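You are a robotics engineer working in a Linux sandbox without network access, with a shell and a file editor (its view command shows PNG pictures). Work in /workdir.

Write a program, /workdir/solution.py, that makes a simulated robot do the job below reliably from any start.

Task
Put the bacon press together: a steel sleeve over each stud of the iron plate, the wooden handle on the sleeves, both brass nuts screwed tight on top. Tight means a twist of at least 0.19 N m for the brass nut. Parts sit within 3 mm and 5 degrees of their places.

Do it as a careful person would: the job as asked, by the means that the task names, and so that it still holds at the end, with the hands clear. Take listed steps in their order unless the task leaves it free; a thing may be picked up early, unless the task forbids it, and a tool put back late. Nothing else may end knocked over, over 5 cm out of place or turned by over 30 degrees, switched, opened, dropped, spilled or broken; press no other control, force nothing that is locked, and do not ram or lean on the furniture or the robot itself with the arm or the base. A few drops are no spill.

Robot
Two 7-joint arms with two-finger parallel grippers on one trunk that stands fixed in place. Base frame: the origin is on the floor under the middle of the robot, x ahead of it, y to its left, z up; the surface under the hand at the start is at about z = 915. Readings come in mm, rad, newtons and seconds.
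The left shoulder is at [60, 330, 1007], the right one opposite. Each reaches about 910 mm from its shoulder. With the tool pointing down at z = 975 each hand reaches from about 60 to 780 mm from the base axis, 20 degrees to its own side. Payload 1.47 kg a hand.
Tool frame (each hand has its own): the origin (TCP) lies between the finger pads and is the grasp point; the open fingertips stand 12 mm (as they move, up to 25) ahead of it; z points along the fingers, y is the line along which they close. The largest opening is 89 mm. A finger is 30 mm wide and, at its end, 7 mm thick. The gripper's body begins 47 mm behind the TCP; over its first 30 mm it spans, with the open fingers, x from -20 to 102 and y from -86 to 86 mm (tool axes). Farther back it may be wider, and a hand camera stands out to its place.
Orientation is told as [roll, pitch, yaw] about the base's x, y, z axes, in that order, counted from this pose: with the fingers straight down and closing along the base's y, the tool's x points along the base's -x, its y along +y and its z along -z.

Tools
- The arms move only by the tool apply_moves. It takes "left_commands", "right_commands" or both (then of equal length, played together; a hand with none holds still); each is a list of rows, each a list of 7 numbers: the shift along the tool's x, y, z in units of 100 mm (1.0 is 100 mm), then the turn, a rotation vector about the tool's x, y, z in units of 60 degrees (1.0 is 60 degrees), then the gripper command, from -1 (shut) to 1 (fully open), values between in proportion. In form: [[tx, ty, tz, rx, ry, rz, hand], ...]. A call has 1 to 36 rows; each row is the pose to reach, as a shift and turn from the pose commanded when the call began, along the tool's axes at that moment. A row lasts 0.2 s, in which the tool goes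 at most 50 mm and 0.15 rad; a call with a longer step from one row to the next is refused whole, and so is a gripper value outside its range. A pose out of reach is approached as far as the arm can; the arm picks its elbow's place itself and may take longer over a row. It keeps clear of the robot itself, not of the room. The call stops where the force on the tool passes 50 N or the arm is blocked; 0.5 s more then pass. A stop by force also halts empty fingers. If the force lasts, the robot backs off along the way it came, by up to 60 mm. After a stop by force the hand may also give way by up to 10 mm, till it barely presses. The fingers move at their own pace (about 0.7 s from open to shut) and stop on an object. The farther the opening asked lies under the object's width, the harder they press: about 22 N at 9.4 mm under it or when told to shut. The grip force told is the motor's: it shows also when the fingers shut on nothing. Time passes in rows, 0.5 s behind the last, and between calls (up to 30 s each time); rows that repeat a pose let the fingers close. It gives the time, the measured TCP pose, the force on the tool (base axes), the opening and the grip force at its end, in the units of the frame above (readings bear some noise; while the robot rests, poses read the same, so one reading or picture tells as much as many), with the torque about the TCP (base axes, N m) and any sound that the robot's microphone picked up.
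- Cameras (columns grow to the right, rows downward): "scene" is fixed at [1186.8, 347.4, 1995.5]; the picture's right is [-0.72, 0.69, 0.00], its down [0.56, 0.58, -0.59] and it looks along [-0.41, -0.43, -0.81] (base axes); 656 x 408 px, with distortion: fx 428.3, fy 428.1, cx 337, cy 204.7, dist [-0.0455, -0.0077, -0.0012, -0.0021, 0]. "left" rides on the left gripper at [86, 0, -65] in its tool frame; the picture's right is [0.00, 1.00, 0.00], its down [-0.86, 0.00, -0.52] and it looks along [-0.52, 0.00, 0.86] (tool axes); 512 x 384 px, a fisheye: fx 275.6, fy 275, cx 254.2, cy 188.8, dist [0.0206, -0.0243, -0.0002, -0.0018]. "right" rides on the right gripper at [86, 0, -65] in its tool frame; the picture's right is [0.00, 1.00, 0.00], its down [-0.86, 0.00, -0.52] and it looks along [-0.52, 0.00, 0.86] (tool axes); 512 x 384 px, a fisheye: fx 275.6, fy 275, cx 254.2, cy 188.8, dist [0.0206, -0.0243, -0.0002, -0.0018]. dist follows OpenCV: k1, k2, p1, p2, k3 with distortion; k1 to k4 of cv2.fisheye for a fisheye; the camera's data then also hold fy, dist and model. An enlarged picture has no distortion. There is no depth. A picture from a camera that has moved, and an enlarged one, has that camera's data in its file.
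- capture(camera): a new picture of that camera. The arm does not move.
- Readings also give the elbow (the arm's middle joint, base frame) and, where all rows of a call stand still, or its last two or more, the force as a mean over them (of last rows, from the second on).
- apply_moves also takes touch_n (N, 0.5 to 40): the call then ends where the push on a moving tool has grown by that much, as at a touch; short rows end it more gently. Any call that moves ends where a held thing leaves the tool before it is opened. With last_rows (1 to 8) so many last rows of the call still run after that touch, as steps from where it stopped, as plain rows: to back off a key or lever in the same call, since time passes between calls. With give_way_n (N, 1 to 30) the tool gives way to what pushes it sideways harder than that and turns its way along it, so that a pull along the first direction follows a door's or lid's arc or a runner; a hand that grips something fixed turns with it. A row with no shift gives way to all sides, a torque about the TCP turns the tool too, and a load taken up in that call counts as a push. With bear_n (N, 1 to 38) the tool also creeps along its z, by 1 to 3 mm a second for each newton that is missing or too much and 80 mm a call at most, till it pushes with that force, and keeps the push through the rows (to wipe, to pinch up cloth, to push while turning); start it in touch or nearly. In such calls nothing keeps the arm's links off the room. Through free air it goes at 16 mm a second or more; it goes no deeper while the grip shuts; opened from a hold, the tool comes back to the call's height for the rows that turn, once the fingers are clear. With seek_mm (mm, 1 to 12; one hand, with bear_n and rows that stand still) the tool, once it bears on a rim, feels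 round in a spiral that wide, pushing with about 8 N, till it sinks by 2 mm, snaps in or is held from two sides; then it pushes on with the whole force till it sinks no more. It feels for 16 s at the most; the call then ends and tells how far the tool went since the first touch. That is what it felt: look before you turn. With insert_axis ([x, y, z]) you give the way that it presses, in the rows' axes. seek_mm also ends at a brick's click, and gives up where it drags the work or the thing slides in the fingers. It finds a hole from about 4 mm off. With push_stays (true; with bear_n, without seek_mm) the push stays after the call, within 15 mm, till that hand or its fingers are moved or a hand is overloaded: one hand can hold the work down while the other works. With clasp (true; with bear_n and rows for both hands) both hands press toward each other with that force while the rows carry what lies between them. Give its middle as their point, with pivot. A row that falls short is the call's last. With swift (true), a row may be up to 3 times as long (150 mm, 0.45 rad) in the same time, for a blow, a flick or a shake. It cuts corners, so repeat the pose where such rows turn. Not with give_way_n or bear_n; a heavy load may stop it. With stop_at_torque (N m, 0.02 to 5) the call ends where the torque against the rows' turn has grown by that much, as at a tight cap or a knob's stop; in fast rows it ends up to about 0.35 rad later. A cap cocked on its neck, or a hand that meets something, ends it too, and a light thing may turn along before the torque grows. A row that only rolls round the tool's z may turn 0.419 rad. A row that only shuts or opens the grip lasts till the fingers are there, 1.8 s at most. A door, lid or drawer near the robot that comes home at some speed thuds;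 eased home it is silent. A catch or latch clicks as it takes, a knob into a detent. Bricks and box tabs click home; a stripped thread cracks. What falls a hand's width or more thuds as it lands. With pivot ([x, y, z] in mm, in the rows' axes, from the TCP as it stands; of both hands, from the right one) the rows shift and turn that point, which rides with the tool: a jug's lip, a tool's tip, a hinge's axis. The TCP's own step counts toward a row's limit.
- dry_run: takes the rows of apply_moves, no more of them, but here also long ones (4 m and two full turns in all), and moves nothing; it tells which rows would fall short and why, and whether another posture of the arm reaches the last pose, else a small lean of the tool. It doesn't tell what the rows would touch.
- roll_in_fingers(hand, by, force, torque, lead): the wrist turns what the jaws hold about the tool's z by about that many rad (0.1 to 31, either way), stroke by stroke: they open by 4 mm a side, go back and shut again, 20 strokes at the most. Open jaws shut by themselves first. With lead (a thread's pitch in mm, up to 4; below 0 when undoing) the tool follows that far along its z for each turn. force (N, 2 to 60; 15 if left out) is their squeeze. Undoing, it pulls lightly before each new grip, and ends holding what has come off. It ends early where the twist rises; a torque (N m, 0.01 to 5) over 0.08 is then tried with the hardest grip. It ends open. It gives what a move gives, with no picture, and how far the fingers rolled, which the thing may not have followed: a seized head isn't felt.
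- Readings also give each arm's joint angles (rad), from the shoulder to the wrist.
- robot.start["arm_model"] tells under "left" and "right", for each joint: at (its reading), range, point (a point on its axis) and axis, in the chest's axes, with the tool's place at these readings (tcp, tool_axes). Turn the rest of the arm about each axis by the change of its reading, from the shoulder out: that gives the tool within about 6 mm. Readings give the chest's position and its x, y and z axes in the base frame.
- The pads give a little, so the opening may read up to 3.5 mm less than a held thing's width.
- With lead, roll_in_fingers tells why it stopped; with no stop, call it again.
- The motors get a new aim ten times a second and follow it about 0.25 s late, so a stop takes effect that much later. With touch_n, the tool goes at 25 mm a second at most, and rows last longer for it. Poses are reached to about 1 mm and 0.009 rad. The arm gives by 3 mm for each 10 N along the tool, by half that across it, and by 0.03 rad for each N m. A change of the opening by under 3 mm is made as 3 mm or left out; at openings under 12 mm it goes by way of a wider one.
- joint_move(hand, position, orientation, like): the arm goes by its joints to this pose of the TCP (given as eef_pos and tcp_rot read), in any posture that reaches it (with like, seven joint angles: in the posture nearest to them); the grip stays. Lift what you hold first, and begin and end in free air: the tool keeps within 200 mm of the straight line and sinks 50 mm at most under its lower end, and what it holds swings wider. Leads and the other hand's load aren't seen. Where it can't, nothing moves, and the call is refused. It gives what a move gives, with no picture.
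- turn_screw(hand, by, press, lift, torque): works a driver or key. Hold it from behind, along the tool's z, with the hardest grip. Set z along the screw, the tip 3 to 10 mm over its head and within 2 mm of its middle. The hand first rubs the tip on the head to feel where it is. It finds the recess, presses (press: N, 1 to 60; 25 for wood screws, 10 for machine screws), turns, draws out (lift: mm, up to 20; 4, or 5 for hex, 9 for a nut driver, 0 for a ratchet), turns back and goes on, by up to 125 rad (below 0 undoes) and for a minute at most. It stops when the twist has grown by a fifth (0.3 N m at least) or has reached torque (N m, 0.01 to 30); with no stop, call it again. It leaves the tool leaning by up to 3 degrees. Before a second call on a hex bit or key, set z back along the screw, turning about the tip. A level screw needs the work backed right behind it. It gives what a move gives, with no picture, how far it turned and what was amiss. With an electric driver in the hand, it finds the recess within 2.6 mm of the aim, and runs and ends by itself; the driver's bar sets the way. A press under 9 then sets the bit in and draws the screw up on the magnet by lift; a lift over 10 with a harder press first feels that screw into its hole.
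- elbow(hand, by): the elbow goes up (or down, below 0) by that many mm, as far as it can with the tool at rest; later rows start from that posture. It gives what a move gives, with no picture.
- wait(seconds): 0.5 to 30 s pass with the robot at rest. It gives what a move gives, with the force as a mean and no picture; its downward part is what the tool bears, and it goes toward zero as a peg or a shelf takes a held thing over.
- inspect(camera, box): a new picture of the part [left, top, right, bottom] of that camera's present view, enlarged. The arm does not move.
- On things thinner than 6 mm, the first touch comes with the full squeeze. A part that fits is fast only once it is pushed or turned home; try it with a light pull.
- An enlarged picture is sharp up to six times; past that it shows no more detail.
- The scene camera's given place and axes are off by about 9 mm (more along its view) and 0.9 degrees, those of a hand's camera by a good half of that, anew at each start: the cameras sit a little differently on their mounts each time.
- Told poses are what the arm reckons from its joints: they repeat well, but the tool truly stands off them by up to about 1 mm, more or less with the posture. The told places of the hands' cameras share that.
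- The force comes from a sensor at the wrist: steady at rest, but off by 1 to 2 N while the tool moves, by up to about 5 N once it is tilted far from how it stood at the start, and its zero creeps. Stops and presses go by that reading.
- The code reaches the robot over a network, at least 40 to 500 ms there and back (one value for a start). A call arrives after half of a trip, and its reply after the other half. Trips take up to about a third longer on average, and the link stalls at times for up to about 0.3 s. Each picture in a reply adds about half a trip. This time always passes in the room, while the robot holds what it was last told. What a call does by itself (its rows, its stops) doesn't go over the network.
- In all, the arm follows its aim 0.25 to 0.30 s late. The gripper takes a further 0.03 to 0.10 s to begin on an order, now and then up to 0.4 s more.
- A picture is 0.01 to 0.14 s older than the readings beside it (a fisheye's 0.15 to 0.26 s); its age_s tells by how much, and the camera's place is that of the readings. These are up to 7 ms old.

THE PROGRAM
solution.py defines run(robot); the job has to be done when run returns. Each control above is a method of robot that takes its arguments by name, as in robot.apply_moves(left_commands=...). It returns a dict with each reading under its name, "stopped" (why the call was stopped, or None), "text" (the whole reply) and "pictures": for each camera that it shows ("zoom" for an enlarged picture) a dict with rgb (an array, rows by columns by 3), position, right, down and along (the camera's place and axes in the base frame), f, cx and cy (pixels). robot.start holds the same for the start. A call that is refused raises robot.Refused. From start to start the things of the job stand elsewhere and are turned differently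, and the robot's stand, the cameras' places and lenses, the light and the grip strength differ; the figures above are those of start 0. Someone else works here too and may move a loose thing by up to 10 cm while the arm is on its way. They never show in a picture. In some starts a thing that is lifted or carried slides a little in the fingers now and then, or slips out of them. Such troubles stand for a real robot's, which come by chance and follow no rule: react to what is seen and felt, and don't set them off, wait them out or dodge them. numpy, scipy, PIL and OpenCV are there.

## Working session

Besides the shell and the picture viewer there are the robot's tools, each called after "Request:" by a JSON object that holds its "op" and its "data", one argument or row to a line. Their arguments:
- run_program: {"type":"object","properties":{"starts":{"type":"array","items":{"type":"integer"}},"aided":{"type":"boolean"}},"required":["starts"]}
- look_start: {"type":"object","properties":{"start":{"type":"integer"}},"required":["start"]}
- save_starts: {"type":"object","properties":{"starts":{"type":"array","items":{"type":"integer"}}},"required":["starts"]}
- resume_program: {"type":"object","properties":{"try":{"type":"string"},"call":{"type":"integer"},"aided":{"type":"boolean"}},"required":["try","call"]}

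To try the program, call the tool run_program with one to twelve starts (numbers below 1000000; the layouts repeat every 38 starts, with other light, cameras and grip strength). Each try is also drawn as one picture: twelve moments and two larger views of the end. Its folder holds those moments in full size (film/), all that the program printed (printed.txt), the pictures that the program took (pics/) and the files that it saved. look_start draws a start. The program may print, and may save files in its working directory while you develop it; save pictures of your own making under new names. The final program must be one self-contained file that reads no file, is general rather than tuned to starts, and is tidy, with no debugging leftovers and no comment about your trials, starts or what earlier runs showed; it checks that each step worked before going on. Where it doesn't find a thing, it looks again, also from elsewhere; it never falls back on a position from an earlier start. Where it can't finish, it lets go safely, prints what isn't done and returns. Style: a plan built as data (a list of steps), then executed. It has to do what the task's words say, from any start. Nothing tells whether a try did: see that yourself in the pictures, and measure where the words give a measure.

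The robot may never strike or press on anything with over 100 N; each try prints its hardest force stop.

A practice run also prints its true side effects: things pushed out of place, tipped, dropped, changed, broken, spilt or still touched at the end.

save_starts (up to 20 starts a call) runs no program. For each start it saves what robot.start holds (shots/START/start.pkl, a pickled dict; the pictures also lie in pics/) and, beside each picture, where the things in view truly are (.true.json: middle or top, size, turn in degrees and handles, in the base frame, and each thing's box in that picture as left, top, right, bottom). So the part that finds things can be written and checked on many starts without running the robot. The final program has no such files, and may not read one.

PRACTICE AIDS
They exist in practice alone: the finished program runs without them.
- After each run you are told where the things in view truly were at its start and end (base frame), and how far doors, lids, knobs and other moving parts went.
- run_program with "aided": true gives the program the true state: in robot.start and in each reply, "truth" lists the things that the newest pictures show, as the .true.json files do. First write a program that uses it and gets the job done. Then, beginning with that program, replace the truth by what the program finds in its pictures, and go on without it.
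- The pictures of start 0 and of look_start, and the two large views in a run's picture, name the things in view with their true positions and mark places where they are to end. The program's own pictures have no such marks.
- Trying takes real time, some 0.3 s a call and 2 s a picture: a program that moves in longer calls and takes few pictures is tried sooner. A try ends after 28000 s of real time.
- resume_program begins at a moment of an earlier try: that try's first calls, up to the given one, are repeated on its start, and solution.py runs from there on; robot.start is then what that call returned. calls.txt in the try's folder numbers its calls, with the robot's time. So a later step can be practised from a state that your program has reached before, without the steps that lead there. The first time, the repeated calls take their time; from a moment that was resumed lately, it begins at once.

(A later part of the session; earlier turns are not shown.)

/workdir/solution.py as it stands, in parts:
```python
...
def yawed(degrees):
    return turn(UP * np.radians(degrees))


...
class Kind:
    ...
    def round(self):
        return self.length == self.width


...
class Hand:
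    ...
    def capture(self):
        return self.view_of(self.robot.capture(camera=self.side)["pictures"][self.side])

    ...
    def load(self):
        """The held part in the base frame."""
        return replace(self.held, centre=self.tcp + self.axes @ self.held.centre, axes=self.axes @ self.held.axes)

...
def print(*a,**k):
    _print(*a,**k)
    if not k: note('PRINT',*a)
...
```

```bash
cd /workdir && grep -v '   mv' runs/019_start3/log.txt | grep -v 'found\|specks' | cut -c1-260;  grep -v '   mv' runs/019_start8/log.txt | grep -v 'found\|specks' | cut -c1-260 | head -60
```

```text
   0 == calibrate the left camera
   8   plate [585.55 -42.3  919.  ] 2.55 2.09
  69 calibrated left sleeve [470.85 -63.56 932.97] [-0.79  2.68  3.73] [-0.23 -0.06 -0.04] 8 0.06 mount [ 86.29  -0.09 -64.91] bias [0.63 1.34 0.  ]
  70 == calibrate the right camera
  85   plate [587.66 -38.8  919.  ] 2.33 1.85
 167 calibrated right nut [ 495.12 -273.42  922.33] [-4.45 -0.96 13.17] [-0.59  0.19 -0.08] 8 0.14 mount [ 86.38   0.03 -64.47] bias [-0.38 -0.61  0.  ]
 167 == find the plate and the parts
 189   plate [591.54 -43.46 919.  ] 2.45 1.94
 246 survey [('plate', array([591.54, -43.46, 919.  ]), 2.45, True), ('sleeve', array([ 484.34, -138.96,  933.  ]), 2.02, True), ('sleeve', array([471.16, -63.57, 933.  ]), 1.94, True), ('nut', array([ 494.74, -274.84,  922.5 ]), 1.99, True), ('handle', array(
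 246 == put a sleeve over the first stud
 247 choose sleeve cost 0.3 right [ 484.34 -138.96  933.  ] hd -150 lean 0.0 -> [592.43 -88.45 944.  ] -149
 262  hover [ 482.84 -140.48  932.2 ] 1.87 1.2 ('TRUE', array([-0.16, -0.48, -0.8 ]), 0, -106.0)
 276  gripped [ 0.07 -0.13 -0.  ] 1.67 1.04 in hand [ 0.26  0.49 22.96]
 289  stud [-1.96  0.08  0.  ] 1.88 1.44
 289  spacing 0.0
 292  hold [ 0.03 -0.03 -0.  ] 1.71 1.67
 295  over [0.19 0.22 4.23]
 319  seat depth [-0.21  0.42 -0.17]
 327  confirm [-0.78  0.52  0.  ] 1.07 0.37 ('TRUE', array([-0.31,  0.16,  0.  ]), 0, -105.0)
 327 == put a sleeve over the second stud
 327 choose sleeve cost 0.8 left [471.16 -63.57 933.  ] hd -240 lean 0.0 -> [590.65   1.54 944.  ] 131
 341  hover [472.06 -65.35 936.63] 2.01 1.28 ('TRUE', array([ 2.06, -0.35,  3.63]), 0, 173.0)
 353  gripped [-0.33 -0.27  0.  ] 2.05 1.36 in hand [-0.4   0.09 23.52]
 366  stud [-1.19  1.75  0.  ] 2.04 1.58
 366  spacing 0.0
 368  hold [-0.04  0.09 -0.  ] 1.83 2.05
 378  over [-0.57 -0.11  4.58]
 400  seat depth [ 0.13 -0.11 -0.02]
 407  confirm [0.32 0.02 0.  ] 1.53 0.62 ('TRUE', array([0.78, 1.31, 0.  ]), 0, -175.0)
 407 == put the handle on the sleeves
 407 choose handle cost 1.7 left [607.6  189.63 924.  ] hd 82 lean 10.0 -> [591.54 -43.46 971.  ] 91
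 414  hover [607.97 189.42 923.72] 2.37 2.02 ('TRUE', array([ 0.97,  1.42, -0.28]), 0, -98.0)
 426  gripped [-0.46 -0.1  -0.08] 1.82 1.33 in hand [-1.72  0.12 21.88]
 436 PRINT put the handle on the sleeves: the handle slipped out of the left hand
 449   plate [591.21 -44.04 919.  ] 2.45 1.93
 495 survey [('plate', array([591.21, -44.04, 919.  ]), 2.45, True), ('handle', array([587.66, 119.39, 924.  ]), 1.88, True), ('nut', array([ 494.76, -274.71,  922.5 ]), 1.91, True), ('nut', array([ 616.44, -216.62,  922.5 ]), 2.36, True)] filled [('sleeve', 0
 495 choose handle cost 1.4 left [587.66 119.39 924.  ] hd 85 lean 10.0 -> [591.21 -44.04 971.  ] 91
 503  hover [588.79 123.64 923.96] 2.31 1.98 ('TRUE', array([ 0.79,  0.64, -0.04]), 0, -95.0)
 516  gripped [-0.03 -0.2  -0.  ] 1.86 1.37 in hand [-1.3   0.03 20.5 ]
 527  stud [-1.13  2.21  0.  ] 2.05 1.5
 530  stud [-0.66  2.26  0.  ] 1.6 0.88
 530  spacing 89.96
 532  hold [-0.06  0.09 -0.01] 1.76 1.86
 538  over [0.3  0.21 4.09]
 555  seat depth [-0.4  -0.09  0.19]
 562  confirm [-0.23  0.6   0.  ] 1.33 0.51 ('TRUE', array([1.09, 1.8 , 0.  ]), 0, -89.0)
 562 == put the first nut on
 563 choose nut cost 0.3 right [ 616.44 -216.62  922.5 ] hd -180 lean 0.0 -> [591.92 -89.03 993.  ] -169
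 572  hover [ 614.88 -217.01  922.48] 2.03 1.49 ('TRUE', array([-0.12, -0.01,  0.48]), 0, 100.0)
 581  gripped [0.31 0.23 0.  ] 1.94 1.31 in hand [-0.45  0.5  20.3 ]
 590  stud [-1.45  0.84  0.  ] 1.69 1.06
 590  spacing 0.0
 592  hold [-0.06  0.03 -0.  ] 2.06 1.94
 594  over [ 0.06 -0.01  4.09]
 603  seat depth [-0.04 -0.11 -0.01]
 610  confirm [-0.34  0.2   0.  ] 2.12 1.49 ('TRUE', array([-0.87,  0.  ,  0.  ]), 0, 112.0)
 610 == put the second nut on
 610 choose nut cost 0.7 right [ 494.76 -274.71  922.5 ] hd -135 lean 0.0 -> [590.51   0.95 993.  ] -109
 614  hover [ 495.21 -273.22  922.51] 2.13 1.71 ('TRUE', array([ 0.21, -0.22,  0.51]), 0, -88.0)
 624  gripped [0.03 0.75 0.  ] 1.85 1.37 in hand [ 0.3   0.36 21.03]
 636  stud [-1.82  0.9   0.  ] 1.69 1.21
 636  spacing 0.0
 638  hold [-1.63  0.12  0.01] 1.31 1.85
 638  slid [-0.86  0.07 -0.69] [-0.    0.13  0.  ] 1.45 ('TRUE', array([-0.41,  0.64, -0.37]), 0, -64.0)
 641  over [0.13 0.3  4.36]
 652  seat depth [-0.17  0.3   0.46]
 659  confirm [-0.19 -0.19  0.  ] 1.81 1.45 ('TRUE', array([-0.5 , -0.34,  0.  ]), 0, -64.0)
 659 == screw the first nut tight
 669  nut [589.25   2.89 993.06] 1.8 1.24 ('TRUE', array([0.25, 0.89, 0.06]), 0, -64.0)
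 748  roll 12.0 [-0.32  0.45 -1.6 ] [-0.002, -0.004, -0.239] 12.01 5 None
 845  roll 12.0 [ 0.18 -0.05 -1.5 ] [-0.005, 0.009, 0.321] 12.01 5 None
1001  roll 24.0 [-0.22  0.05 -3.3 ] [0.007, -0.017, 2.817] 13.89 7 the twist at the wrist rose to the torque asked for
1011  nut [588.78   2.75 986.97] 2.15 1.48 ('TRUE', array([ 0.78,  1.75, -0.03]), 0, -93.0)
1011 == screw the second nut tight
1020  nut [589.9  -88.95 993.4 ] 1.67 1.27 ('TRUE', array([-0.1 ,  0.05,  0.4 ]), 0, 112.0)
1089  roll 12.0 [-0.28  0.45 -2.5 ] [-0.005, 0.007, 1.274] 12.01 5 None
1165  roll 12.0 [ 0.02  0.05 -2.6 ] [-0.002, 0.005, 1.838] 12.01 5 None
1286  roll 24.0 [-0.48  0.25 -0.6 ] [0.009, 0.005, -2.002] 14.07 7 the twist at the wrist rose to the torque asked for
1295  nut [589.83 -89.6  987.59] 1.81 1.45 ('TRUE', array([-0.17, -0.6 ,  0.59]), 0, 83.0)
1295 == take the hands clear
1299 PRINT The press is assembled and both nuts are tight.
1299 cpu 26.12
   0 == calibrate the left camera
   6   plate [642.24  -5.71 919.  ] 2.37 1.97
  84 calibrated left sleeve [533.91 -25.64 933.03] [-2.62  2.5   5.03] [-0.15  0.02  0.37] 8 0.14 mount [ 86.39   0.13 -64.57] bias [ 1.1 -1.2  0. ]
  84 == calibrate the right camera
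  98   plate [653.14  -7.33 919.  ] 2.24 1.76
 179 calibrated right sleeve [531.59 -24.66 933.17] [3.18 0.2  5.54] [ 0.15  0.08 -0.61] 8 0.22 mount [ 86.41  -0.05 -64.28] bias [-0.55  0.55  0.  ]
 179 == find the plate and the parts
 197   plate [644.25  -8.28 919.  ] 2.24 1.89
 304 survey [('plate', array([644.25,  -8.28, 919.  ]), 2.24, True), ('handle', array([522.6 ,  97.28, 924.  ]), 1.91, True), ('sleeve', array([531.48, -23.73, 933.  ]), 1.94, True), ('nut', array([ 568.44, -170.09,  922.5 ]), 2.47, True), ('nut', array([ 647.
 304 == put a sleeve over the first stud
 304 choose sleeve cost 1.1 right [531.48 -23.73 933.  ] hd -135 lean 10.0 -> [634.85 -52.29 944.  ] -142
 318  hover [531.   -25.57 932.04] 1.93 1.15 ('TRUE', array([-1.  ,  0.43, -0.96]), 0, 92.0)
 331  gripped [0.76 0.28 0.14] 1.6 0.95 in hand [-1.09 -0.07 23.68]
 341  stud [-1.4   2.28  0.  ] 2.22 1.86
 341  spacing 0.0
 343  hold [-0.1   0.03 -0.02] 1.55 1.6
 354  over [-0.25 -0.17  3.5 ]
 373  seat depth [ 0.05 -0.27  0.2 ]
 379  confirm [ 0.4  -0.52  0.  ] 1.41 0.67 ('TRUE', array([-0.15,  0.46,  0.  ]), 0, 94.0)
 379 == put a sleeve over the second stud
 380 choose sleeve cost 1.3 left [701.05 222.56 933.  ] hd -165 lean 10.0 -> [653.66  35.72 944.  ] 178
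 392  hover [702.61 222.56 933.88] 1.91 1.25 ('TRUE', array([ 1.61, -0.44,  0.88]), 0, -39.0)
 403  gripped [-0.24 -0.38 -0.04] 1.67 0.85 in hand [-1.14 -0.55 23.96]
 415  stud [0.69 1.77 0.  ] 2.19 1.86
 415  spacing 0.0
 417  hold [-0.   -0.02 -0.  ] 1.68 1.67
 419  over [0.14 0.37 3.92]
 439  seat depth [-0.16 -0.33  0.02]
 445  confirm [ 0.07 -0.77  0.  ] 1.38 0.68 ('TRUE', array([ 1.42, -0.28,  0.  ]), 0, -56.0)
 445 == put the handle on the sleeves
 445 choose handle cost 2.0 right [522.6   97.28 924.  ] hd -78 lean 10.0 -> [644.25  -8.28 971.  ] -102
 457  hover [522.25  97.42 923.84] 2.32 1.91 ('TRUE', array([-0.75,  0.42, -0.16]), 0, -78.0)
 468  gripped [ 0.44 -0.12  0.08] 1.83 1.28 in hand [-1.12 -0.05 21.27]
 480  stud [-1.43  1.78  0.  ] 1.47 0.75
 481  stud [-1.32  2.21  0.  ] 1.82 1.31
 481  spacing 90.45
 483  hold [0.57 0.16 0.1 ] 1.12 1.83
 484  slid [-0.56 -0.1   1.52] [ 0.    0.19 -0.  ] 1.69 ('TRUE', array([-0.42,  0.78,  0.33]), 0, -102.0)
 488  over [0.05 0.18 3.56]
 502  seat depth [ 0.25 -0.62  0.26]
 508  confirm [ 0.2  -0.53  0.  ] 1.39 0.61 ('TRUE', array([-0.93,  1.18,  0.  ]), 0, -102.0)
 508 == put the first nut on
 509 choose nut cost 1.2 right [ 568.44 -170.09  922.5 ] hd -150 lean 10.0 -> [634.85 -52.29 993.  ] -142
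 513  hover [ 566.85 -172.29  922.12] 2.25 1.83 ('TRUE', array([-0.15,  0.71,  0.12]), 0, -23.0)
 522  gripped [ 0.44 -0.15  0.08] 1.99 1.4 in hand [-0.35 -0.03 22.95]
 531  stud [-1.56  2.14  0.  ] 2.08 1.71
 531  spacing 0.0
 533  hold [-0.03  0.01 -0.  ] 1.85 1.99
 537  over [-0.01 -0.38  4.52]
 548  seat depth [0.39 0.12 1.12]
 553  confirm [-0.1  -0.18  0.  ] 2.3 1.89 ('TRUE', array([-0.81,  0.68,  0.  ]), 0, -14.0)
 553 == put the second nut on
 553 choose nut cost 2.3 right [ 647.38 -202.4   922.5 ] hd -180 lean 20.0 -> [653.66  35.72 993.  ] -162
 558  hover [ 646.4  -205.43  922.31] 2.18 1.72 ('TRUE', array([-0.6 ,  0.57,  0.31]), 0, -113.0)
 566  gripped [ 0.62 -0.54  0.23] 1.95 1.36 in hand [-3.82  0.   24.51]
 575  stud [-1.45  1.7   0.  ] 1.82 1.35
 575  spacing 0.0
 577  hold [ 0.   -0.02  0.  ] 1.89 1.95
 578  over [-0.18  0.27  3.77]
 585  seat depth [0.22 0.07 0.87]
```

View /workdir/runs/019_start13/film.png

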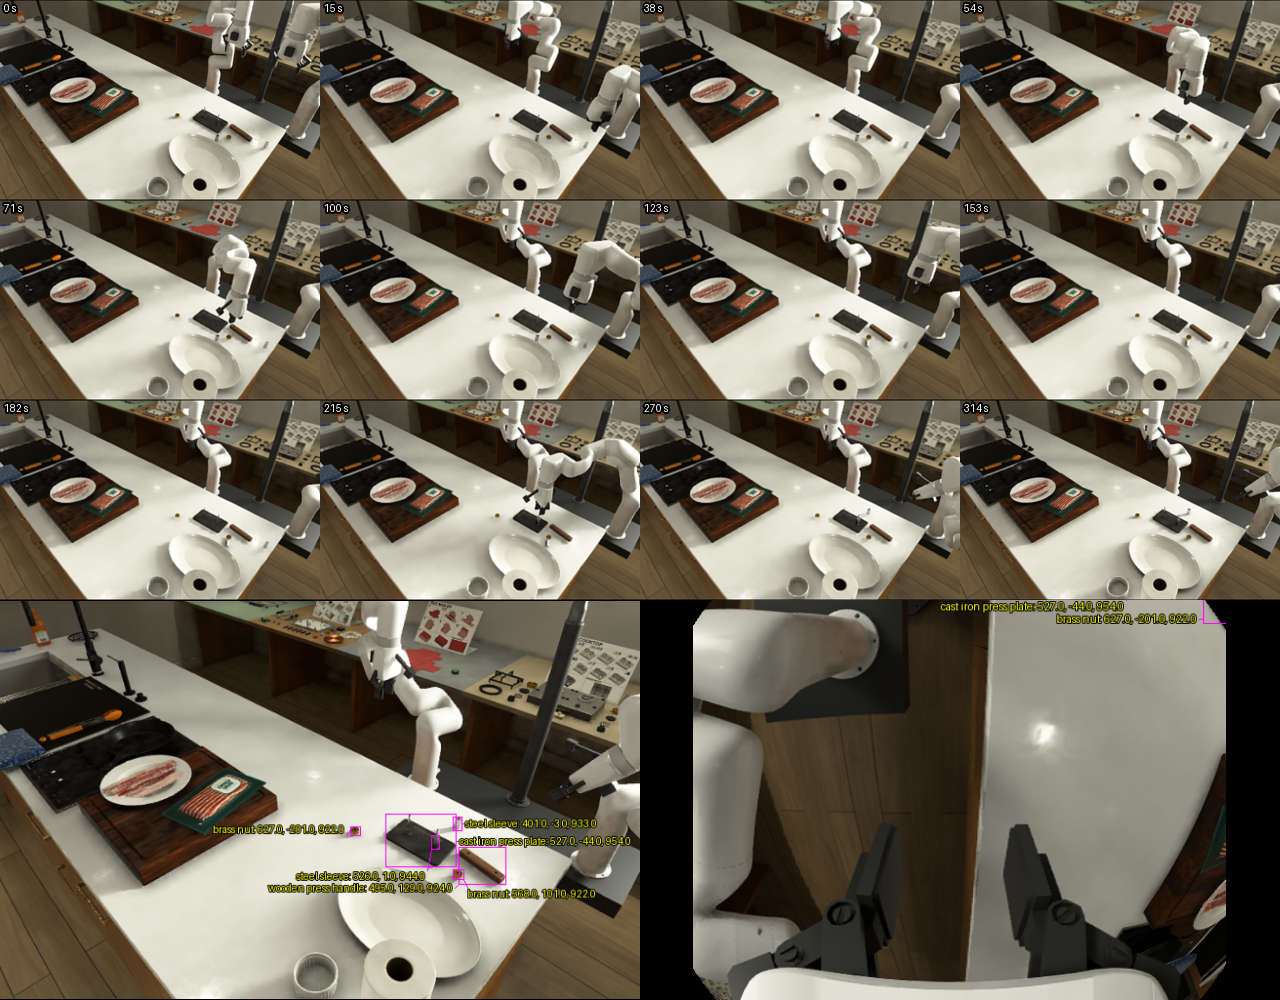

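```bash
cd /workdir && grep -n roll runs/019_start0/calls.txt; awk '/== screw the first nut/{f=1} f' runs/019_start0/log.txt | cut -c1-220 | head -70; ls dev; cat dev/dat.py
```

```text
179:179 341.2 s roll_in_fingers
181:181 390.5 s roll_in_fingers
184:184 470.4 s roll_in_fingers
186:186 489.9 s roll_in_fingers
188:188 550.1 s roll_in_fingers
201:201 640.5 s roll_in_fingers
205:205 673.4 s roll_in_fingers
217:217 736.0 s roll_in_fingers
221:221 787.8 s roll_in_fingers
226:226 871.0 s roll_in_fingers
228:228 890.6 s roll_in_fingers
233:233 957.8 s roll_in_fingers
 588 == screw the first nut tight
 591    mv r 14 {} [ 249.46 -419.42 1170.7 ] w 44.0 F [ 0.  -0.2 -0.1] T [ 0.03 -0.01 -0.01] None
 593    mv l 12 {} [ 506.58   84.92 1048.8 ] w 43.2 F [-0.4  0.3  0.1] T [-0.06 -0.07 -0.01] None
 595  nut [548.99  46.44 993.94] 1.57 1.05 ('TRUE', array([ 0.99, -1.56,  0.94]), 0, -168.0)
 596    mv l 3 {} [ 549.88   46.62 1035.7 ] w 43.2 F [-0.4  0.5  0.3] T [-0.08 -0.06 -0.01] None
 598    mv l 10 {'touch_n': 4.0} [ 549.08   45.82 1010.2 ] w 43.2 F [-0.2  0.4  0.1] T [-0.06 -0.04  0.  ] None
 599    mv l 2 {} [ 548.58   46.82 1011.1 ] w 43.2 F [-0.3  0.5 -0.1] T [-0.08 -0.05  0.  ] None
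 600    mv l 2 {} [ 549.48   46.12 1010.  ] w 43.2 F [-0.3  0.4 -0.1] T [-0.07 -0.05 -0.01] None
 602    mv l 2 {} [ 548.38   46.92 1011.1 ] w 43.2 F [-0.3  0.4  0. ] T [-0.07 -0.05 -0.01] None
 603    mv l 2 {} [ 549.38   46.02 1009.9 ] w 43.2 F [-0.3  0.3  0.1] T [-0.05 -0.05  0.  ] None
 662  roll 12.0 [ 1.59  0.97 -2.6 ] [-0.006, -0.009, -0.208] 12.01 5 None
 663    mv l 2 {} [ 548.68   46.32 1010.6 ] w 43.6 F [-0.3  0.5  0. ] T [-0.08 -0.05 -0.01] None
 747  roll 12.0 [ 0.39  0.47 -1.9 ] [0.005, -0.011, 0.356] 12.01 5 None
 750    mv l 2 {} [ 549.38   46.92 1009.9 ] w 43.6 F [ 0.   0.6 -0.1] T [-0.11 -0.01 -0.01] None
 751    mv l 2 {} [ 548.78   46.22 1011.2 ] w 43.6 F [-0.2  0.7 -0.1] T [-0.12 -0.05 -0.01] None
 906  roll 24.0 [ 2.19  1.67 -3.4 ] [0.003, -0.003, 1.14] 15.97 8 None
 909    mv l 2 {} [ 549.38   46.32 1010.8 ] w 44.4 F [ 0.   0.8 -0.1] T [-0.12 -0.01 -0.01] None
 955  roll -3.0 [3.49 3.97 0.3 ] [0.005, -0.002, -2.162] -3.0 3 None
 957    mv l 2 {} [ 548.68   46.52 1010.6 ] w 43.6 F [-0.2  0.8  0. ] T [-0.12 -0.04 -0.01] None
1064  roll 12.0 [2.89 4.07 0.9 ] [-0.009, 0.007, 1.564] 12.01 7 None
1067    mv l 5 {} [ 551.88   50.52 1011.4 ] w 43.6 F [-0.2  0.7 -0.1] T [-0.11 -0.04 -0.02] None
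1069    mv l 3 {} [ 552.08   50.52 1035.5 ] w 43.6 F [0.  0.3 0. ] T [-0.07  0.   -0.03] None
1069 PRINT screw the first nut tight: the nut does not come tight
1071    mv l 5 {} [ 552.08   50.62 1035.1 ] w 46.4 F [-0.2  0.5  0. ] T [-0.08 -0.03 -0.02] None
1072    mv r 5 {} [ 249.56 -419.22 1170.9 ] w 46.8 F [-0.5 -0.6  0.1] T [ 0.07 -0.08 -0.01] None
1077    mv l 13 {} [ 389.88  188.82 1191.5 ] w 0.0 F [-0.1  0.2 -0.2] T [-0.04 -0.02 -0.01] None
1079   plate [563.18   2.51 919.  ] 1.9 1.33
1079 survey [('plate', array([563.18,   2.51, 919.  ]), 1.9, True)] filled [('nut', 0), ('sleeve', 0), ('nut', 1), ('handle', 0), ('sleeve', 1)]
1084    mv l 20 {} [ 510.38   87.32 1049.8 ] w 44.0 F [-0.1  0.4  0. ] T [-0.08 -0.02 -0.01] None
1086  nut [552.04  48.68 987.7 ] 1.74 1.21 ('TRUE', array([ 1.04, -1.32,  0.7 ]), 0, 165.0)
1088    mv l 3 {} [ 551.98   49.52 1035.1 ] w 44.0 F [-0.2  0.9 -0.1] T [-0.14 -0.04 -0.01] None
1090    mv l 10 {'touch_n': 4.0} [ 551.78   48.02 1010.3 ] w 44.0 F [-0.1  0.4  0. ] T [-0.06 -0.02  0.  ] None
1092    mv l 2 {} [ 552.58   49.32 1010.6 ] w 44.0 F [-0.1  0.3 -0.2] T [-0.06 -0.01 -0.01] None
1093    mv l 2 {} [ 551.68   48.42 1010.4 ] w 44.0 F [-0.1  0.5  0. ] T [-0.09 -0.01 -0.01] None
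1201  roll 12.0 [ 0.84  1.24 -0.7 ] [0.002, -0.002, 2.925] 12.01 8 None
1204    mv l 2 {} [ 552.38   48.12 1010.9 ] w 44.0 F [-0.1  0.5  0. ] T [-0.08 -0.02 -0.01] None
1205    mv l 2 {} [ 551.58   48.62 1010.  ] w 44.0 F [-0.2  0.3  0.1] T [-0.06 -0.03 -0.02] None
1206    mv l 2 {} [ 551.78   48.82 1010.1 ] w 44.0 F [-0.2  0.5  0.1] T [-0.09 -0.03 -0.02] None
1252  roll 12.0 [1.14 0.74 0.3 ] [0.0, 0.003, -0.147] 6.21 4 the twist at the wrist rose to the torque asked for
1255    mv l 5 {} [ 553.18   49.42 1010.8 ] w 43.6 F [-0.1  0.5 -0.1] T [-0.08 -0.02 -0.02] None
1257    mv l 3 {} [ 553.18   49.32 1035.9 ] w 43.6 F [-0.1  0.5 -0.2] T [-0.08 -0.01 -0.02] None
1260    mv l 10 {} [ 531.38   70.22 1042.1 ] w 43.6 F [ 0.3  0.5 -0.5] T [-0.08  0.03 -0.02] None
1264    mv l 11 {} [ 508.58   89.82 1048.6 ] w 43.6 F [-0.1  0.5 -0.1] T [-0.08 -0.01 -0.02] None
1266  nut [552.23  49.08 988.04] 1.75 1.21 ('TRUE', array([ 0.23, -0.92,  1.04]), 0, 160.0)
1266 == screw the second nut tight
1269    mv l 12 {} [ 249.28  420.02 1169.4 ] w 43.6 F [ 0.   0.5 -0.2] T [-0.08 -0.01 -0.02] None
1273    mv r 13 {} [ 529.16  -82.42 1048.4 ] w 44.0 F [-0.4 -0.5 -0.1] T [ 0.05 -0.07 -0.02] None
1275  nut [571.44 -36.56 992.99] 1.76 1.35 ('TRUE', array([ 0.44,  0.44, -0.01]), 0, 109.0)
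1276    mv r 3 {} [ 571.06  -37.42 1035.  ] w 44.0 F [-0.2 -0.4 -0.4] T [ 0.02 -0.03 -0.02] None
1280    mv r 10 {'touch_n': 4.0} [ 571.76  -36.32 1010.8 ] w 44.0 F [-0.3 -0.5  0. ] T [ 0.04 -0.05 -0.01] None
1281    mv r 2 {} [ 571.76  -36.52 1011.  ] w 44.0 F [-0.5 -0.5 -0.2] T [ 0.04 -0.09 -0.01] None
1343  roll 12.0 [-0.37 -0.46 -1.3 ] [-0.005, -0.018, 1.337] 12.01 5 None
1345    mv r 2 {} [ 571.96  -36.62 1011.  ] w 44.4 F [-0.3 -0.6 -0.3] T [ 0.05 -0.04 -0.02] None
1346    mv r 2 {} [ 571.76  -36.62 1010.9 ] w 44.4 F [-0.3 -0.7 -0.3] T [ 0.08 -0.04 -0.02] None
1347    mv r 2 {} [ 571.36  -36.32 1009.7 ] w 44.4 F [-0.2 -0.4 -0.3] T [ 0.03 -0.03 -0.03] None
1421  roll 12.0 [-0.97 -0.16 -2.7 ] [-0.009, 0.011, 1.901] 12.01 5 None
1423    mv r 2 {} [ 572.06  -36.52 1010.6 ] w 44.4 F [-0.3 -0.7 -0.2] T [ 0.06 -0.06 -0.03] None
1425    mv r 2 {} [ 570.56  -36.72 1010.5 ] w 44.4 F [-0.5 -0.8 -0.3] T [ 0.07 -0.09 -0.03] None
1426    mv r 2 {} [ 571.96  -36.42 1010.5 ] w 44.4 F [-0.4 -0.3 -0.3] T [ 0.   -0.07 -0.03] None
1427    mv r 2 {} [ 570.66  -36.32 1011.4 ] w 44.4 F [-0.4 -0.6 -0.2] T [ 0.06 -0.07 -0.03] None
1539  roll 24.0 [-0.37 -1.36 -1.5 ] [-0.007, 0.007, 2.215] 16.42 8 None
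1541    mv r 2 {} [ 571.56  -36.62 1010.4 ] w 43.6 F [-0.3 -0.8 -0.1] T [ 0.09 -0.05 -0.03] None
1576  roll -3.0 [ 0.13 -1.06  0.3 ] [0.001, 0.0, -1.079] -3.0 3 None
1578    mv r 2 {} [ 571.56  -36.12 1010.9 ] w 43.6 F [-0.5 -0.5  0.2] T [ 0.05 -0.1  -0.03] None
1579    mv r 2 {} [ 570.66  -37.12 1009.7 ] w 43.6 F [-0.4 -0.8  0.2] T [ 0.1  -0.07 -0.03] None
1580    mv r 2 {} [ 571.66  -36.12 1011.1 ] w 43.6 F [-0.5 -0.9  0. ] T [ 0.11 -0.1  -0.03] None
1581    mv r 2 {} [ 571.76  -36.42 1010.1 ] w 43.6 F [-0.5 -0.8  0.2] T [ 0.1  -0.09 -0.03] None
1716  roll 12.0 [ 0.63 -0.96 -1.8 ] [-0.007, -0.007, -1.08] 6.75 8 the twist at the wrist rose to the torque asked for
1719    mv r 5 {} [ 572.16  -37.52 1008.7 ] w 44.0 F [-0.3 -0.7  0.3] T [ 0.07 -0.07 -0.04] None
1721    mv r 3 {} [ 572.06  -37.52 1035.5 ] w 44.0 F [-0.2 -0.8  0.3] T [ 0.09 -0.04 -0.04] None
base.py
build.py
c1.py
cam.py
core.py
dat.py
e1.py
e2.py
e3.py
e4.py
e5.py
e6.py
e7.py
e8.py
montage.py
old
p1.py
see.py
t1.py
t10.py
t11.py
t12.py
t13.py
t14.py
t15.py
t16.py
t17.py
t2.py
t3.py
t4.py
t5.py
t6.py
t7.py
t8.py
t9.py
v1.py
v2.py
import pickle, cv2, numpy as np
from PIL import Image, ImageDraw
def load(run):
    D=pickle.load(open(f'/workdir/runs/{run}/data.pkl','rb'))
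    for d in D['data']: d['pic']['rgb']=cv2.imdecode(d['pic']['rgb'],1)
    return D
def sheet(ims,cols,out='/tmp/a.png',size=None,labels=None):
    ims=[Image.fromarray(np.ascontiguousarray(i)).convert('RGB') for i in ims]
    if size: ims=[i.resize((size,int(size*i.size[1]/i.size[0])),Image.LANCZOS) for i in ims]
    w=max(i.size[0] for i in ims); h=max(i.size[1] for i in ims)
    M=Image.new('RGB',(w*cols,h*((len(ims)+cols-1)//cols)))
    for i,im in enumerate(ims):
        if labels: ImageDraw.Draw(im).text((3,3),labels[i],fill=(255,0,255))
        M.paste(im,((i%cols)*w,(i//cols)*h))
    M.save(out)
```

```bash
cd /workdir && cat > dev/e9.py <<'E'
import numpy as np
def run(robot):
    def show(tag,r):
        print(tag,'pos',r['left_eef_pos'],'yaw',round(np.degrees(r['left_tcp_rot'][2]),1),'w',r['left_grip_width'],'ff',r['left_finger_force'],'F',r['left_ft_force'],'T',r['left_torque'],'j7',r['left_joint angles'][6],r['stopped'],flush=True)
    def nut():
        r=robot.capture(camera='left')
        print('   truth',[(t['name'][:9],t['centre'],t['yaw']) for t in r['truth'] if 'nut' in t['name'] or 'plate' in t['name']],flush=True)
    def mv(rz,g,n=3,**k):
        m=max(1,int(abs(rz)/6))
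        rows=[[0,0,0,0,0,rz/60*min(1,(i+1)/m),g] for i in range(m+n-1)]
        return robot.apply_moves(left_commands=rows,**k)
    def test():
        show('open',mv(0,0.0,4))
        show('shut',mv(0,-1,5))
        for i in range(8):
            show('turn',mv(6,-1,3))
        nut()
        show('open',mv(0,0.0,4))
        show('back',mv(-48,0.0,2))
        nut()
    nut()
    r=robot.roll_in_fingers(hand='left',by=24.0,lead=1.0,torque=0.22)
    print(r['text']); show('roll',r); nut()
    test()
    r=robot.roll_in_fingers(hand='left',by=3.0,lead=1.0,torque=0.22)
    print(r['text']); show('roll',r); nut()
    r=robot.roll_in_fingers(hand='left',by=3.0,lead=1.0,torque=0.5,force=60)
    print(r['text']); show('roll',r); nut()
    test()
E
cp dev/e9.py solution.py; sed -n 180,186p runs/019_start0/calls.txt
```

```text
180 342.3 s apply_moves
181 390.5 s roll_in_fingers
182 391.7 s apply_moves
183 392.8 s apply_moves
184 470.4 s roll_in_fingers
185 471.5 s apply_moves
186 489.9 s roll_in_fingers
```

Request:
{"op": "resume_program", "data": {
  "try": "runs/019_start0",
  "call": 183,
  "aided": true
}}

```text
start 0: the program ran to its end; ended at 519 s after 35 calls; force stops 0; side effects: none; picture: runs/020_start0/film.png
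truly, at the start (base frame, mm): cast iron press plate middle [560.0, 4.0, 954.0], turned -75.0 degrees; steel sleeve middle [611.0, -143.0, 933.0], turned -43.0 degrees; steel sleeve middle [552.0, 309.0, 933.0], turned -112.0 degrees; wooden press handle middle [430.0, 188.0, 924.0], turned -55.0 degrees; brass nut middle [422.0, 1.0, 922.0], turned -161.0 degrees; brass nut middle [557.0, -210.0, 922.0], turned 96.0 degrees
truly, at the end (base frame, mm): cast iron press plate middle [557.0, 3.0, 954.0], turned -80.0 degrees; steel sleeve middle [566.0, -41.0, 944.0], turned -39.0 degrees; steel sleeve middle [549.0, 48.0, 944.0], turned -141.0 degrees; wooden press handle middle [557.0, 3.0, 971.0], turned -80.0 degrees; brass nut middle [549.0, 47.0, 987.0], turned 162.0 degrees; brass nut middle [565.0, -41.0, 993.0], turned 107.0 degrees; serving platter middle [830.0, 140.0, 929.0], turned -90.0 degrees
: 38.4
left_finger_force: 0.1
left_joint angles: [2.709, -1.002, -1.484, 1.466, -1.011, 1.698, -2.445]
left_elbow: [303.9, 384.9, 1168.9]
right_eef_pos: [249.6, -420.0, 1170.8]
right_tcp_rot: [-0.005, 0.002, -1.574]
right_ft_force: [-0.4, -0.8, 0.0]
right_mean force: [-0.38, -0.65, 0.08]
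right_torque: [0.1, -0.06, -0.01]
right_grip_width: 44.0
right_finger_force: 0.0
right_joint angles: [1.004, -1.129, -0.457, 2.025, -0.489, 2.147, -1.052]
right_elbow: [-52.0, -549.1, 1175.0]
chest position: [-0.1, -0.1, 1006.9]
chest axes: [[1.0, 0.0, 0.0], [0.0, 1.0, 0.0], [0.0, 0.0, 1.0]]
fingers rolled: 3.002
strokes: 2
roll pos [550.3, 49.4, 1006.9] yaw -22.9 w 38.4 ff 0.1 F [-0.3, 0.6, 0.1] T [-0.1, -0.06, 0.0] j7 -2.445 None
   truth [('cast iron', [561.0, 5.0, 954.0], -77.0), ('brass nut', [551.0, 49.0, 987.0], 166.0), ('brass nut', [572.0, -38.0, 993.0], 110.0)]
open pos [550.3, 49.3, 1006.9] yaw -22.9 w 44.4 ff 0.0 F [-0.3, 0.5, 0.1] T [-0.09, -0.06, 0.0] j7 -2.445 None
shut pos [550.6, 49.9, 1006.9] yaw -22.9 w 25.6 ff 22.3 F [0.4, 3.1, 0.3] T [-0.09, -0.1, -0.04] j7 -2.447 None
turn pos [550.5, 50.3, 1007.2] yaw -28.9 w 24.8 ff 22.3 F [-1.6, 3.4, 0.2] T [-0.07, 0.02, 0.19] j7 -2.546 None
turn pos [550.6, 50.4, 1007.1] yaw -34.8 w 25.6 ff 21.9 F [0.4, 0.4, 0.0] T [-0.07, -0.06, 0.17] j7 -2.644 None
turn pos [550.8, 50.4, 1007.0] yaw -40.5 w 26.0 ff 22.0 F [1.8, 2.0, 0.1] T [-0.03, -0.08, 0.13] j7 -2.742 None
turn pos [550.4, 50.9, 1006.7] yaw -46.5 w 26.0 ff 21.8 F [-0.3, 5.2, -0.2] T [-0.05, -0.03, 0.11] j7 -2.843 None
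turn pos [550.8, 50.7, 1006.8] yaw -52.8 w 25.6 ff 22.2 F [2.1, 2.5, -0.1] T [-0.07, -0.09, 0.04] j7 -2.948 None
turn pos [550.8, 51.0, 1006.8] yaw -58.6 w 25.2 ff 21.7 F [-0.3, 4.1, 0.0] T [-0.07, -0.02, 0.12] j7 -3.047 None
turn pos [549.1, 49.8, 1006.9] yaw -64.7 w 25.2 ff 22.1 F [-3.5, 0.1, 0.4] T [-0.05, -0.08, 0.04] j7 -3.058 None
turn pos [549.1, 49.8, 1006.9] yaw -64.7 w 25.2 ff 21.9 F [-3.8, 0.0, 0.3] T [-0.04, -0.19, 0.02] j7 -3.058 None
   truth [('cast iron', [557.0, 3.0, 954.0], -80.0), ('brass nut', [549.0, 47.0, 987.0], 162.0), ('brass nut', [565.0, -41.0, 993.0], 107.0)]
open pos [550.3, 50.9, 1006.0] yaw -64.7 w 44.4 ff 0.0 F [-0.3, 0.5, 0.0] T [-0.08, -0.06, 0.0] j7 -3.06 None
back pos [550.5, 51.0, 1006.6] yaw -16.8 w 44.4 ff 0.0 F [-0.3, 0.5, -0.1] T [-0.08, -0.05, -0.01] j7 -2.225 None
   truth [('cast iron', [557.0, 3.0, 954.0], -80.0), ('brass nut', [549.0, 47.0, 987.0], 162.0), ('brass nut', [565.0, -41.0, 993.0], 107.0)]
```

```bash
cd /workdir && cut -c1-260 runs/020_start0/printed.txt | grep -v '^right_\|^chest\|elbow'
```

```text
   truth [('cast iron', [560.0, 5.0, 954.0], -76.0), ('brass nut', [549.0, 48.0, 990.0], -107.0), ('brass nut', [571.0, -39.0, 993.0], 111.0)]
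t: 459.0
left_eef_pos: [551.2, 49.8, 1007.3]
left_tcp_rot: [0.002, 0.003, 2.618]
left_ft_force: [-0.3, 0.7, 0.2]
left_mean force: [-0.27, 0.73, 0.13]
left_torque: [-0.12, -0.06, -0.02]
left_grip_width: 39.2
left_finger_force: 0.1
left_joint angles: [2.751, -0.641, -1.868, 1.506, -0.613, 1.443, 0.377]
fingers rolled: 14.102
strokes: 7
stopped: the twist at the wrist rose to the torque asked for
roll pos [551.2, 49.8, 1007.3] yaw 150.0 w 39.2 ff 0.1 F [-0.3, 0.7, 0.2] T [-0.12, -0.06, -0.02] j7 0.377 the twist at the wrist rose to the torque asked for
   truth [('cast iron', [561.0, 5.0, 954.0], -76.0), ('brass nut', [550.0, 49.0, 987.0], 169.0), ('brass nut', [571.0, -38.0, 993.0], 110.0)]
open pos [551.2, 49.8, 1007.4] yaw 150.0 w 44.4 ff 0.0 F [-0.3, 0.7, 0.1] T [-0.11, -0.05, -0.01] j7 0.377 None
shut pos [551.2, 49.8, 1007.4] yaw 150.1 w 25.2 ff 21.9 F [0.8, 0.0, 0.0] T [-0.24, 0.05, 0.05] j7 0.379 None
turn pos [551.1, 49.8, 1007.4] yaw 144.2 w 25.6 ff 22.2 F [0.0, 0.7, 0.1] T [-0.15, 0.06, 0.13] j7 0.286 None
turn pos [551.0, 49.9, 1007.3] yaw 138.2 w 26.0 ff 21.4 F [-0.1, 0.7, 0.0] T [-0.05, -0.1, 0.1] j7 0.192 None
turn pos [551.0, 49.9, 1007.2] yaw 132.1 w 25.6 ff 21.7 F [-0.6, 0.7, 0.0] T [-0.06, -0.09, 0.05] j7 0.096 None
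turn pos [551.0, 49.9, 1007.2] yaw 126.4 w 25.2 ff 22.2 F [-0.3, 0.4, 0.0] T [-0.06, -0.02, 0.05] j7 0.005 None
turn pos [551.0, 50.1, 1007.2] yaw 120.3 w 25.2 ff 22.1 F [-1.7, 1.8, 0.6] T [-0.04, -0.15, 0.14] j7 -0.093 None
turn pos [551.0, 50.1, 1007.2] yaw 114.5 w 25.6 ff 21.6 F [-0.4, 0.7, -0.1] T [-0.11, -0.04, 0.22] j7 -0.185 None
turn pos [551.1, 50.1, 1007.1] yaw 108.2 w 26.0 ff 22.1 F [-0.2, 1.0, 0.1] T [-0.15, -0.01, 0.1] j7 -0.286 None
turn pos [551.1, 50.0, 1007.1] yaw 102.2 w 25.6 ff 22.1 F [-0.9, 1.1, 0.1] T [-0.09, -0.12, 0.03] j7 -0.382 None
   truth [('cast iron', [561.0, 5.0, 954.0], -76.0), ('brass nut', [550.0, 49.0, 987.0], 167.0), ('brass nut', [571.0, -38.0, 993.0], 110.0)]
open pos [551.1, 50.0, 1007.1] yaw 102.1 w 44.8 ff 0.0 F [-0.1, 0.7, 0.1] T [-0.11, -0.02, -0.01] j7 -0.382 None
back pos [551.1, 49.9, 1007.6] yaw 150.2 w 44.8 ff 0.1 F [-0.1, 0.6, 0.0] T [-0.09, -0.02, -0.01] j7 0.389 None
   truth [('cast iron', [561.0, 5.0, 954.0], -77.0), ('brass nut', [550.0, 49.0, 987.0], 167.0), ('brass nut', [571.0, -38.0, 993.0], 110.0)]
t: 490.5
left_eef_pos: [550.4, 50.3, 1007.1]
left_tcp_rot: [0.0, 0.002, 2.599]
left_ft_force: [-0.3, 0.6, 0.1]
left_mean force: [-0.27, 0.6, 0.08]
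left_torque: [-0.1, -0.05, -0.01]
left_grip_width: 38.4
left_finger_force: 0.2
left_joint angles: [2.74, -0.658, -1.843, 1.506, -0.635, 1.456, 0.372]
fingers rolled: 0.017
strokes: 2
stopped: the twist at the wrist rose to the torque asked for
roll pos [550.4, 50.3, 1007.1] yaw 148.9 w 38.4 ff 0.2 F [-0.3, 0.6, 0.1] T [-0.1, -0.05, -0.01] j7 0.372 the twist at the wrist rose to the torque asked for
   truth [('cast iron', [561.0, 5.0, 954.0], -77.0), ('brass nut', [550.0, 49.0, 987.0], 167.0), ('brass nut', [571.0, -38.0, 993.0], 110.0)]
t: 499.4
left_eef_pos: [550.3, 49.4, 1006.9]
left_tcp_rot: [0.0, -0.002, -0.4]
left_ft_force: [-0.3, 0.6, 0.1]
left_mean force: [-0.05, 0.88, 0.04]
left_torque: [-0.1, -0.06, 0.0]
left_grip_width: 38.4
left_finger_force: 0.1
left_joint angles: [2.709, -1.002, -1.484, 1.466, -1.011, 1.698, -2.445]
fingers rolled: 3.002
strokes: 2
roll pos [550.3, 49.4, 1006.9] yaw -22.9 w 38.4 ff 0.1 F [-0.3, 0.6, 0.1] T [-0.1, -0.06, 0.0] j7 -2.445 None
   truth [('cast iron', [561.0, 5.0, 954.0], -77.0), ('brass nut', [551.0, 49.0, 987.0], 166.0), ('brass nut', [572.0, -38.0, 993.0], 110.0)]
open pos [550.3, 49.3, 1006.9] yaw -22.9 w 44.4 ff 0.0 F [-0.3, 0.5, 0.1] T [-0.09, -0.06, 0.0] j7 -2.445 None
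shut pos [550.6, 49.9, 1006.9] yaw -22.9 w 25.6 ff 22.3 F [0.4, 3.1, 0.3] T [-0.09, -0.1, -0.04] j7 -2.447 None
turn pos [550.5, 50.3, 1007.2] yaw -28.9 w 24.8 ff 22.3 F [-1.6, 3.4, 0.2] T [-0.07, 0.02, 0.19] j7 -2.546 None
turn pos [550.6, 50.4, 1007.1] yaw -34.8 w 25.6 ff 21.9 F [0.4, 0.4, 0.0] T [-0.07, -0.06, 0.17] j7 -2.644 None
turn pos [550.8, 50.4, 1007.0] yaw -40.5 w 26.0 ff 22.0 F [1.8, 2.0, 0.1] T [-0.03, -0.08, 0.13] j7 -2.742 None
turn pos [550.4, 50.9, 1006.7] yaw -46.5 w 26.0 ff 21.8 F [-0.3, 5.2, -0.2] T [-0.05, -0.03, 0.11] j7 -2.843 None
turn pos [550.8, 50.7, 1006.8] yaw -52.8 w 25.6 ff 22.2 F [2.1, 2.5, -0.1] T [-0.07, -0.09, 0.04] j7 -2.948 None
turn pos [550.8, 51.0, 1006.8] yaw -58.6 w 25.2 ff 21.7 F [-0.3, 4.1, 0.0] T [-0.07, -0.02, 0.12] j7 -3.047 None
turn pos [549.1, 49.8, 1006.9] yaw -64.7 w 25.2 ff 22.1 F [-3.5, 0.1, 0.4] T [-0.05, -0.08, 0.04] j7 -3.058 None
turn pos [549.1, 49.8, 1006.9] yaw -64.7 w 25.2 ff 21.9 F [-3.8, 0.0, 0.3] T [-0.04, -0.19, 0.02] j7 -3.058 None
   truth [('cast iron', [557.0, 3.0, 954.0], -80.0), ('brass nut', [549.0, 47.0, 987.0], 162.0), ('brass nut', [565.0, -41.0, 993.0], 107.0)]
open pos [550.3, 50.9, 1006.0] yaw -64.7 w 44.4 ff 0.0 F [-0.3, 0.5, 0.0] T [-0.08, -0.06, 0.0] j7 -3.06 None
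back pos [550.5, 51.0, 1006.6] yaw -16.8 w 44.4 ff 0.0 F [-0.3, 0.5, -0.1] T [-0.08, -0.05, -0.01] j7 -2.225 None
   truth [('cast iron', [557.0, 3.0, 954.0], -80.0), ('brass nut', [549.0, 47.0, 987.0], 162.0), ('brass nut', [565.0, -41.0, 993.0], 107.0)]
```

```bash
cd /workdir && python dev/build.py && ls shots/0 shots/0/pics && cat > dev/t18.py <<'E'
import json,glob,sys,numpy as np
sys.path.insert(0,'/workdir')
import solution as S
for n in range(28):
    T={}
    for f in glob.glob(f'/workdir/shots/{n}/**/*.true.json',recursive=True):
        d=json.load(open(f)); d=d if isinstance(d,list) else d.get('things',d)
        for t in d:
            if 'plate' in t['name'] and 'iron' in t['name']: T=t
    c=np.array(T['centre']); a=S.yawed(T['yaw'])[:,0]
    out=[]
    for s in(1,-1):
        p=c+45*s*a; p[2]=1010.5
        best=[]
        for sg in(1,-1):
            sh=np.array([60,330*sg,1007.]); w=p+[0,0,247]-sh
            best.append(648.8-np.hypot(w[2],np.hypot(w[0],w[1])-76))
        out.append(round(max(best)))
    print(n,c[:2],T['yaw'],out)
E
python dev/t18.py
```

```text
shots/0:
pics
start.pkl

shots/0/pics:
000_left.json
000_left.png
000_left.true.json
000_right.json
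000_right.png
000_right.true.json
000_scene.json
000_scene.png
000_scene.true.json
0 [560.   4.] -75.0 [78, 100]
1 [634. -55.] -83.0 [47, 20]
2 [ 503. -138.] -90.0 [185, 154]
3 [590. -43.] -89.0 [83, 48]
4 [549.  -7.] -98.0 [106, 90]
5 [ 568. -100.] -86.0 [118, 91]
6 [615.  84.] -93.0 [46, 75]
7 [542. -48.] -116.0 [138, 71]
8 [643.  -7.] -102.0 [34, 13]
9 [455. -74.] -71.0 [189, 170]
10 [474. -17.] -91.0 [163, 145]
11 [519. -79.] -86.0 [151, 118]
12 [561.  75.] -95.0 [86, 115]
13 [527. -44.] -88.0 [133, 95]
14 [604. -63.] -101.0 [86, 37]
15 [554. -80.] -84.0 [122, 94]
16 [487. -66.] -92.0 [175, 132]
17 [524.  37.] -90.0 [100, 134]
18 [617. -13.] -109.0 [61, 26]
19 [ 545. -149.] -96.0 [157, 122]
20 [605. -51.] -92.0 [75, 36]
21 [557.  18.] -81.0 [78, 105]
22 [498.  90.] -95.0 [140, 171]
23 [614.   7.] -88.0 [43, 51]
24 [ 645. -103.] -99.0 [62, 21]
25 [478.  43.] -97.0 [133, 167]
26 [507. -94.] -89.0 [168, 133]
27 [446.  23.] -93.0 [163, 183]
```

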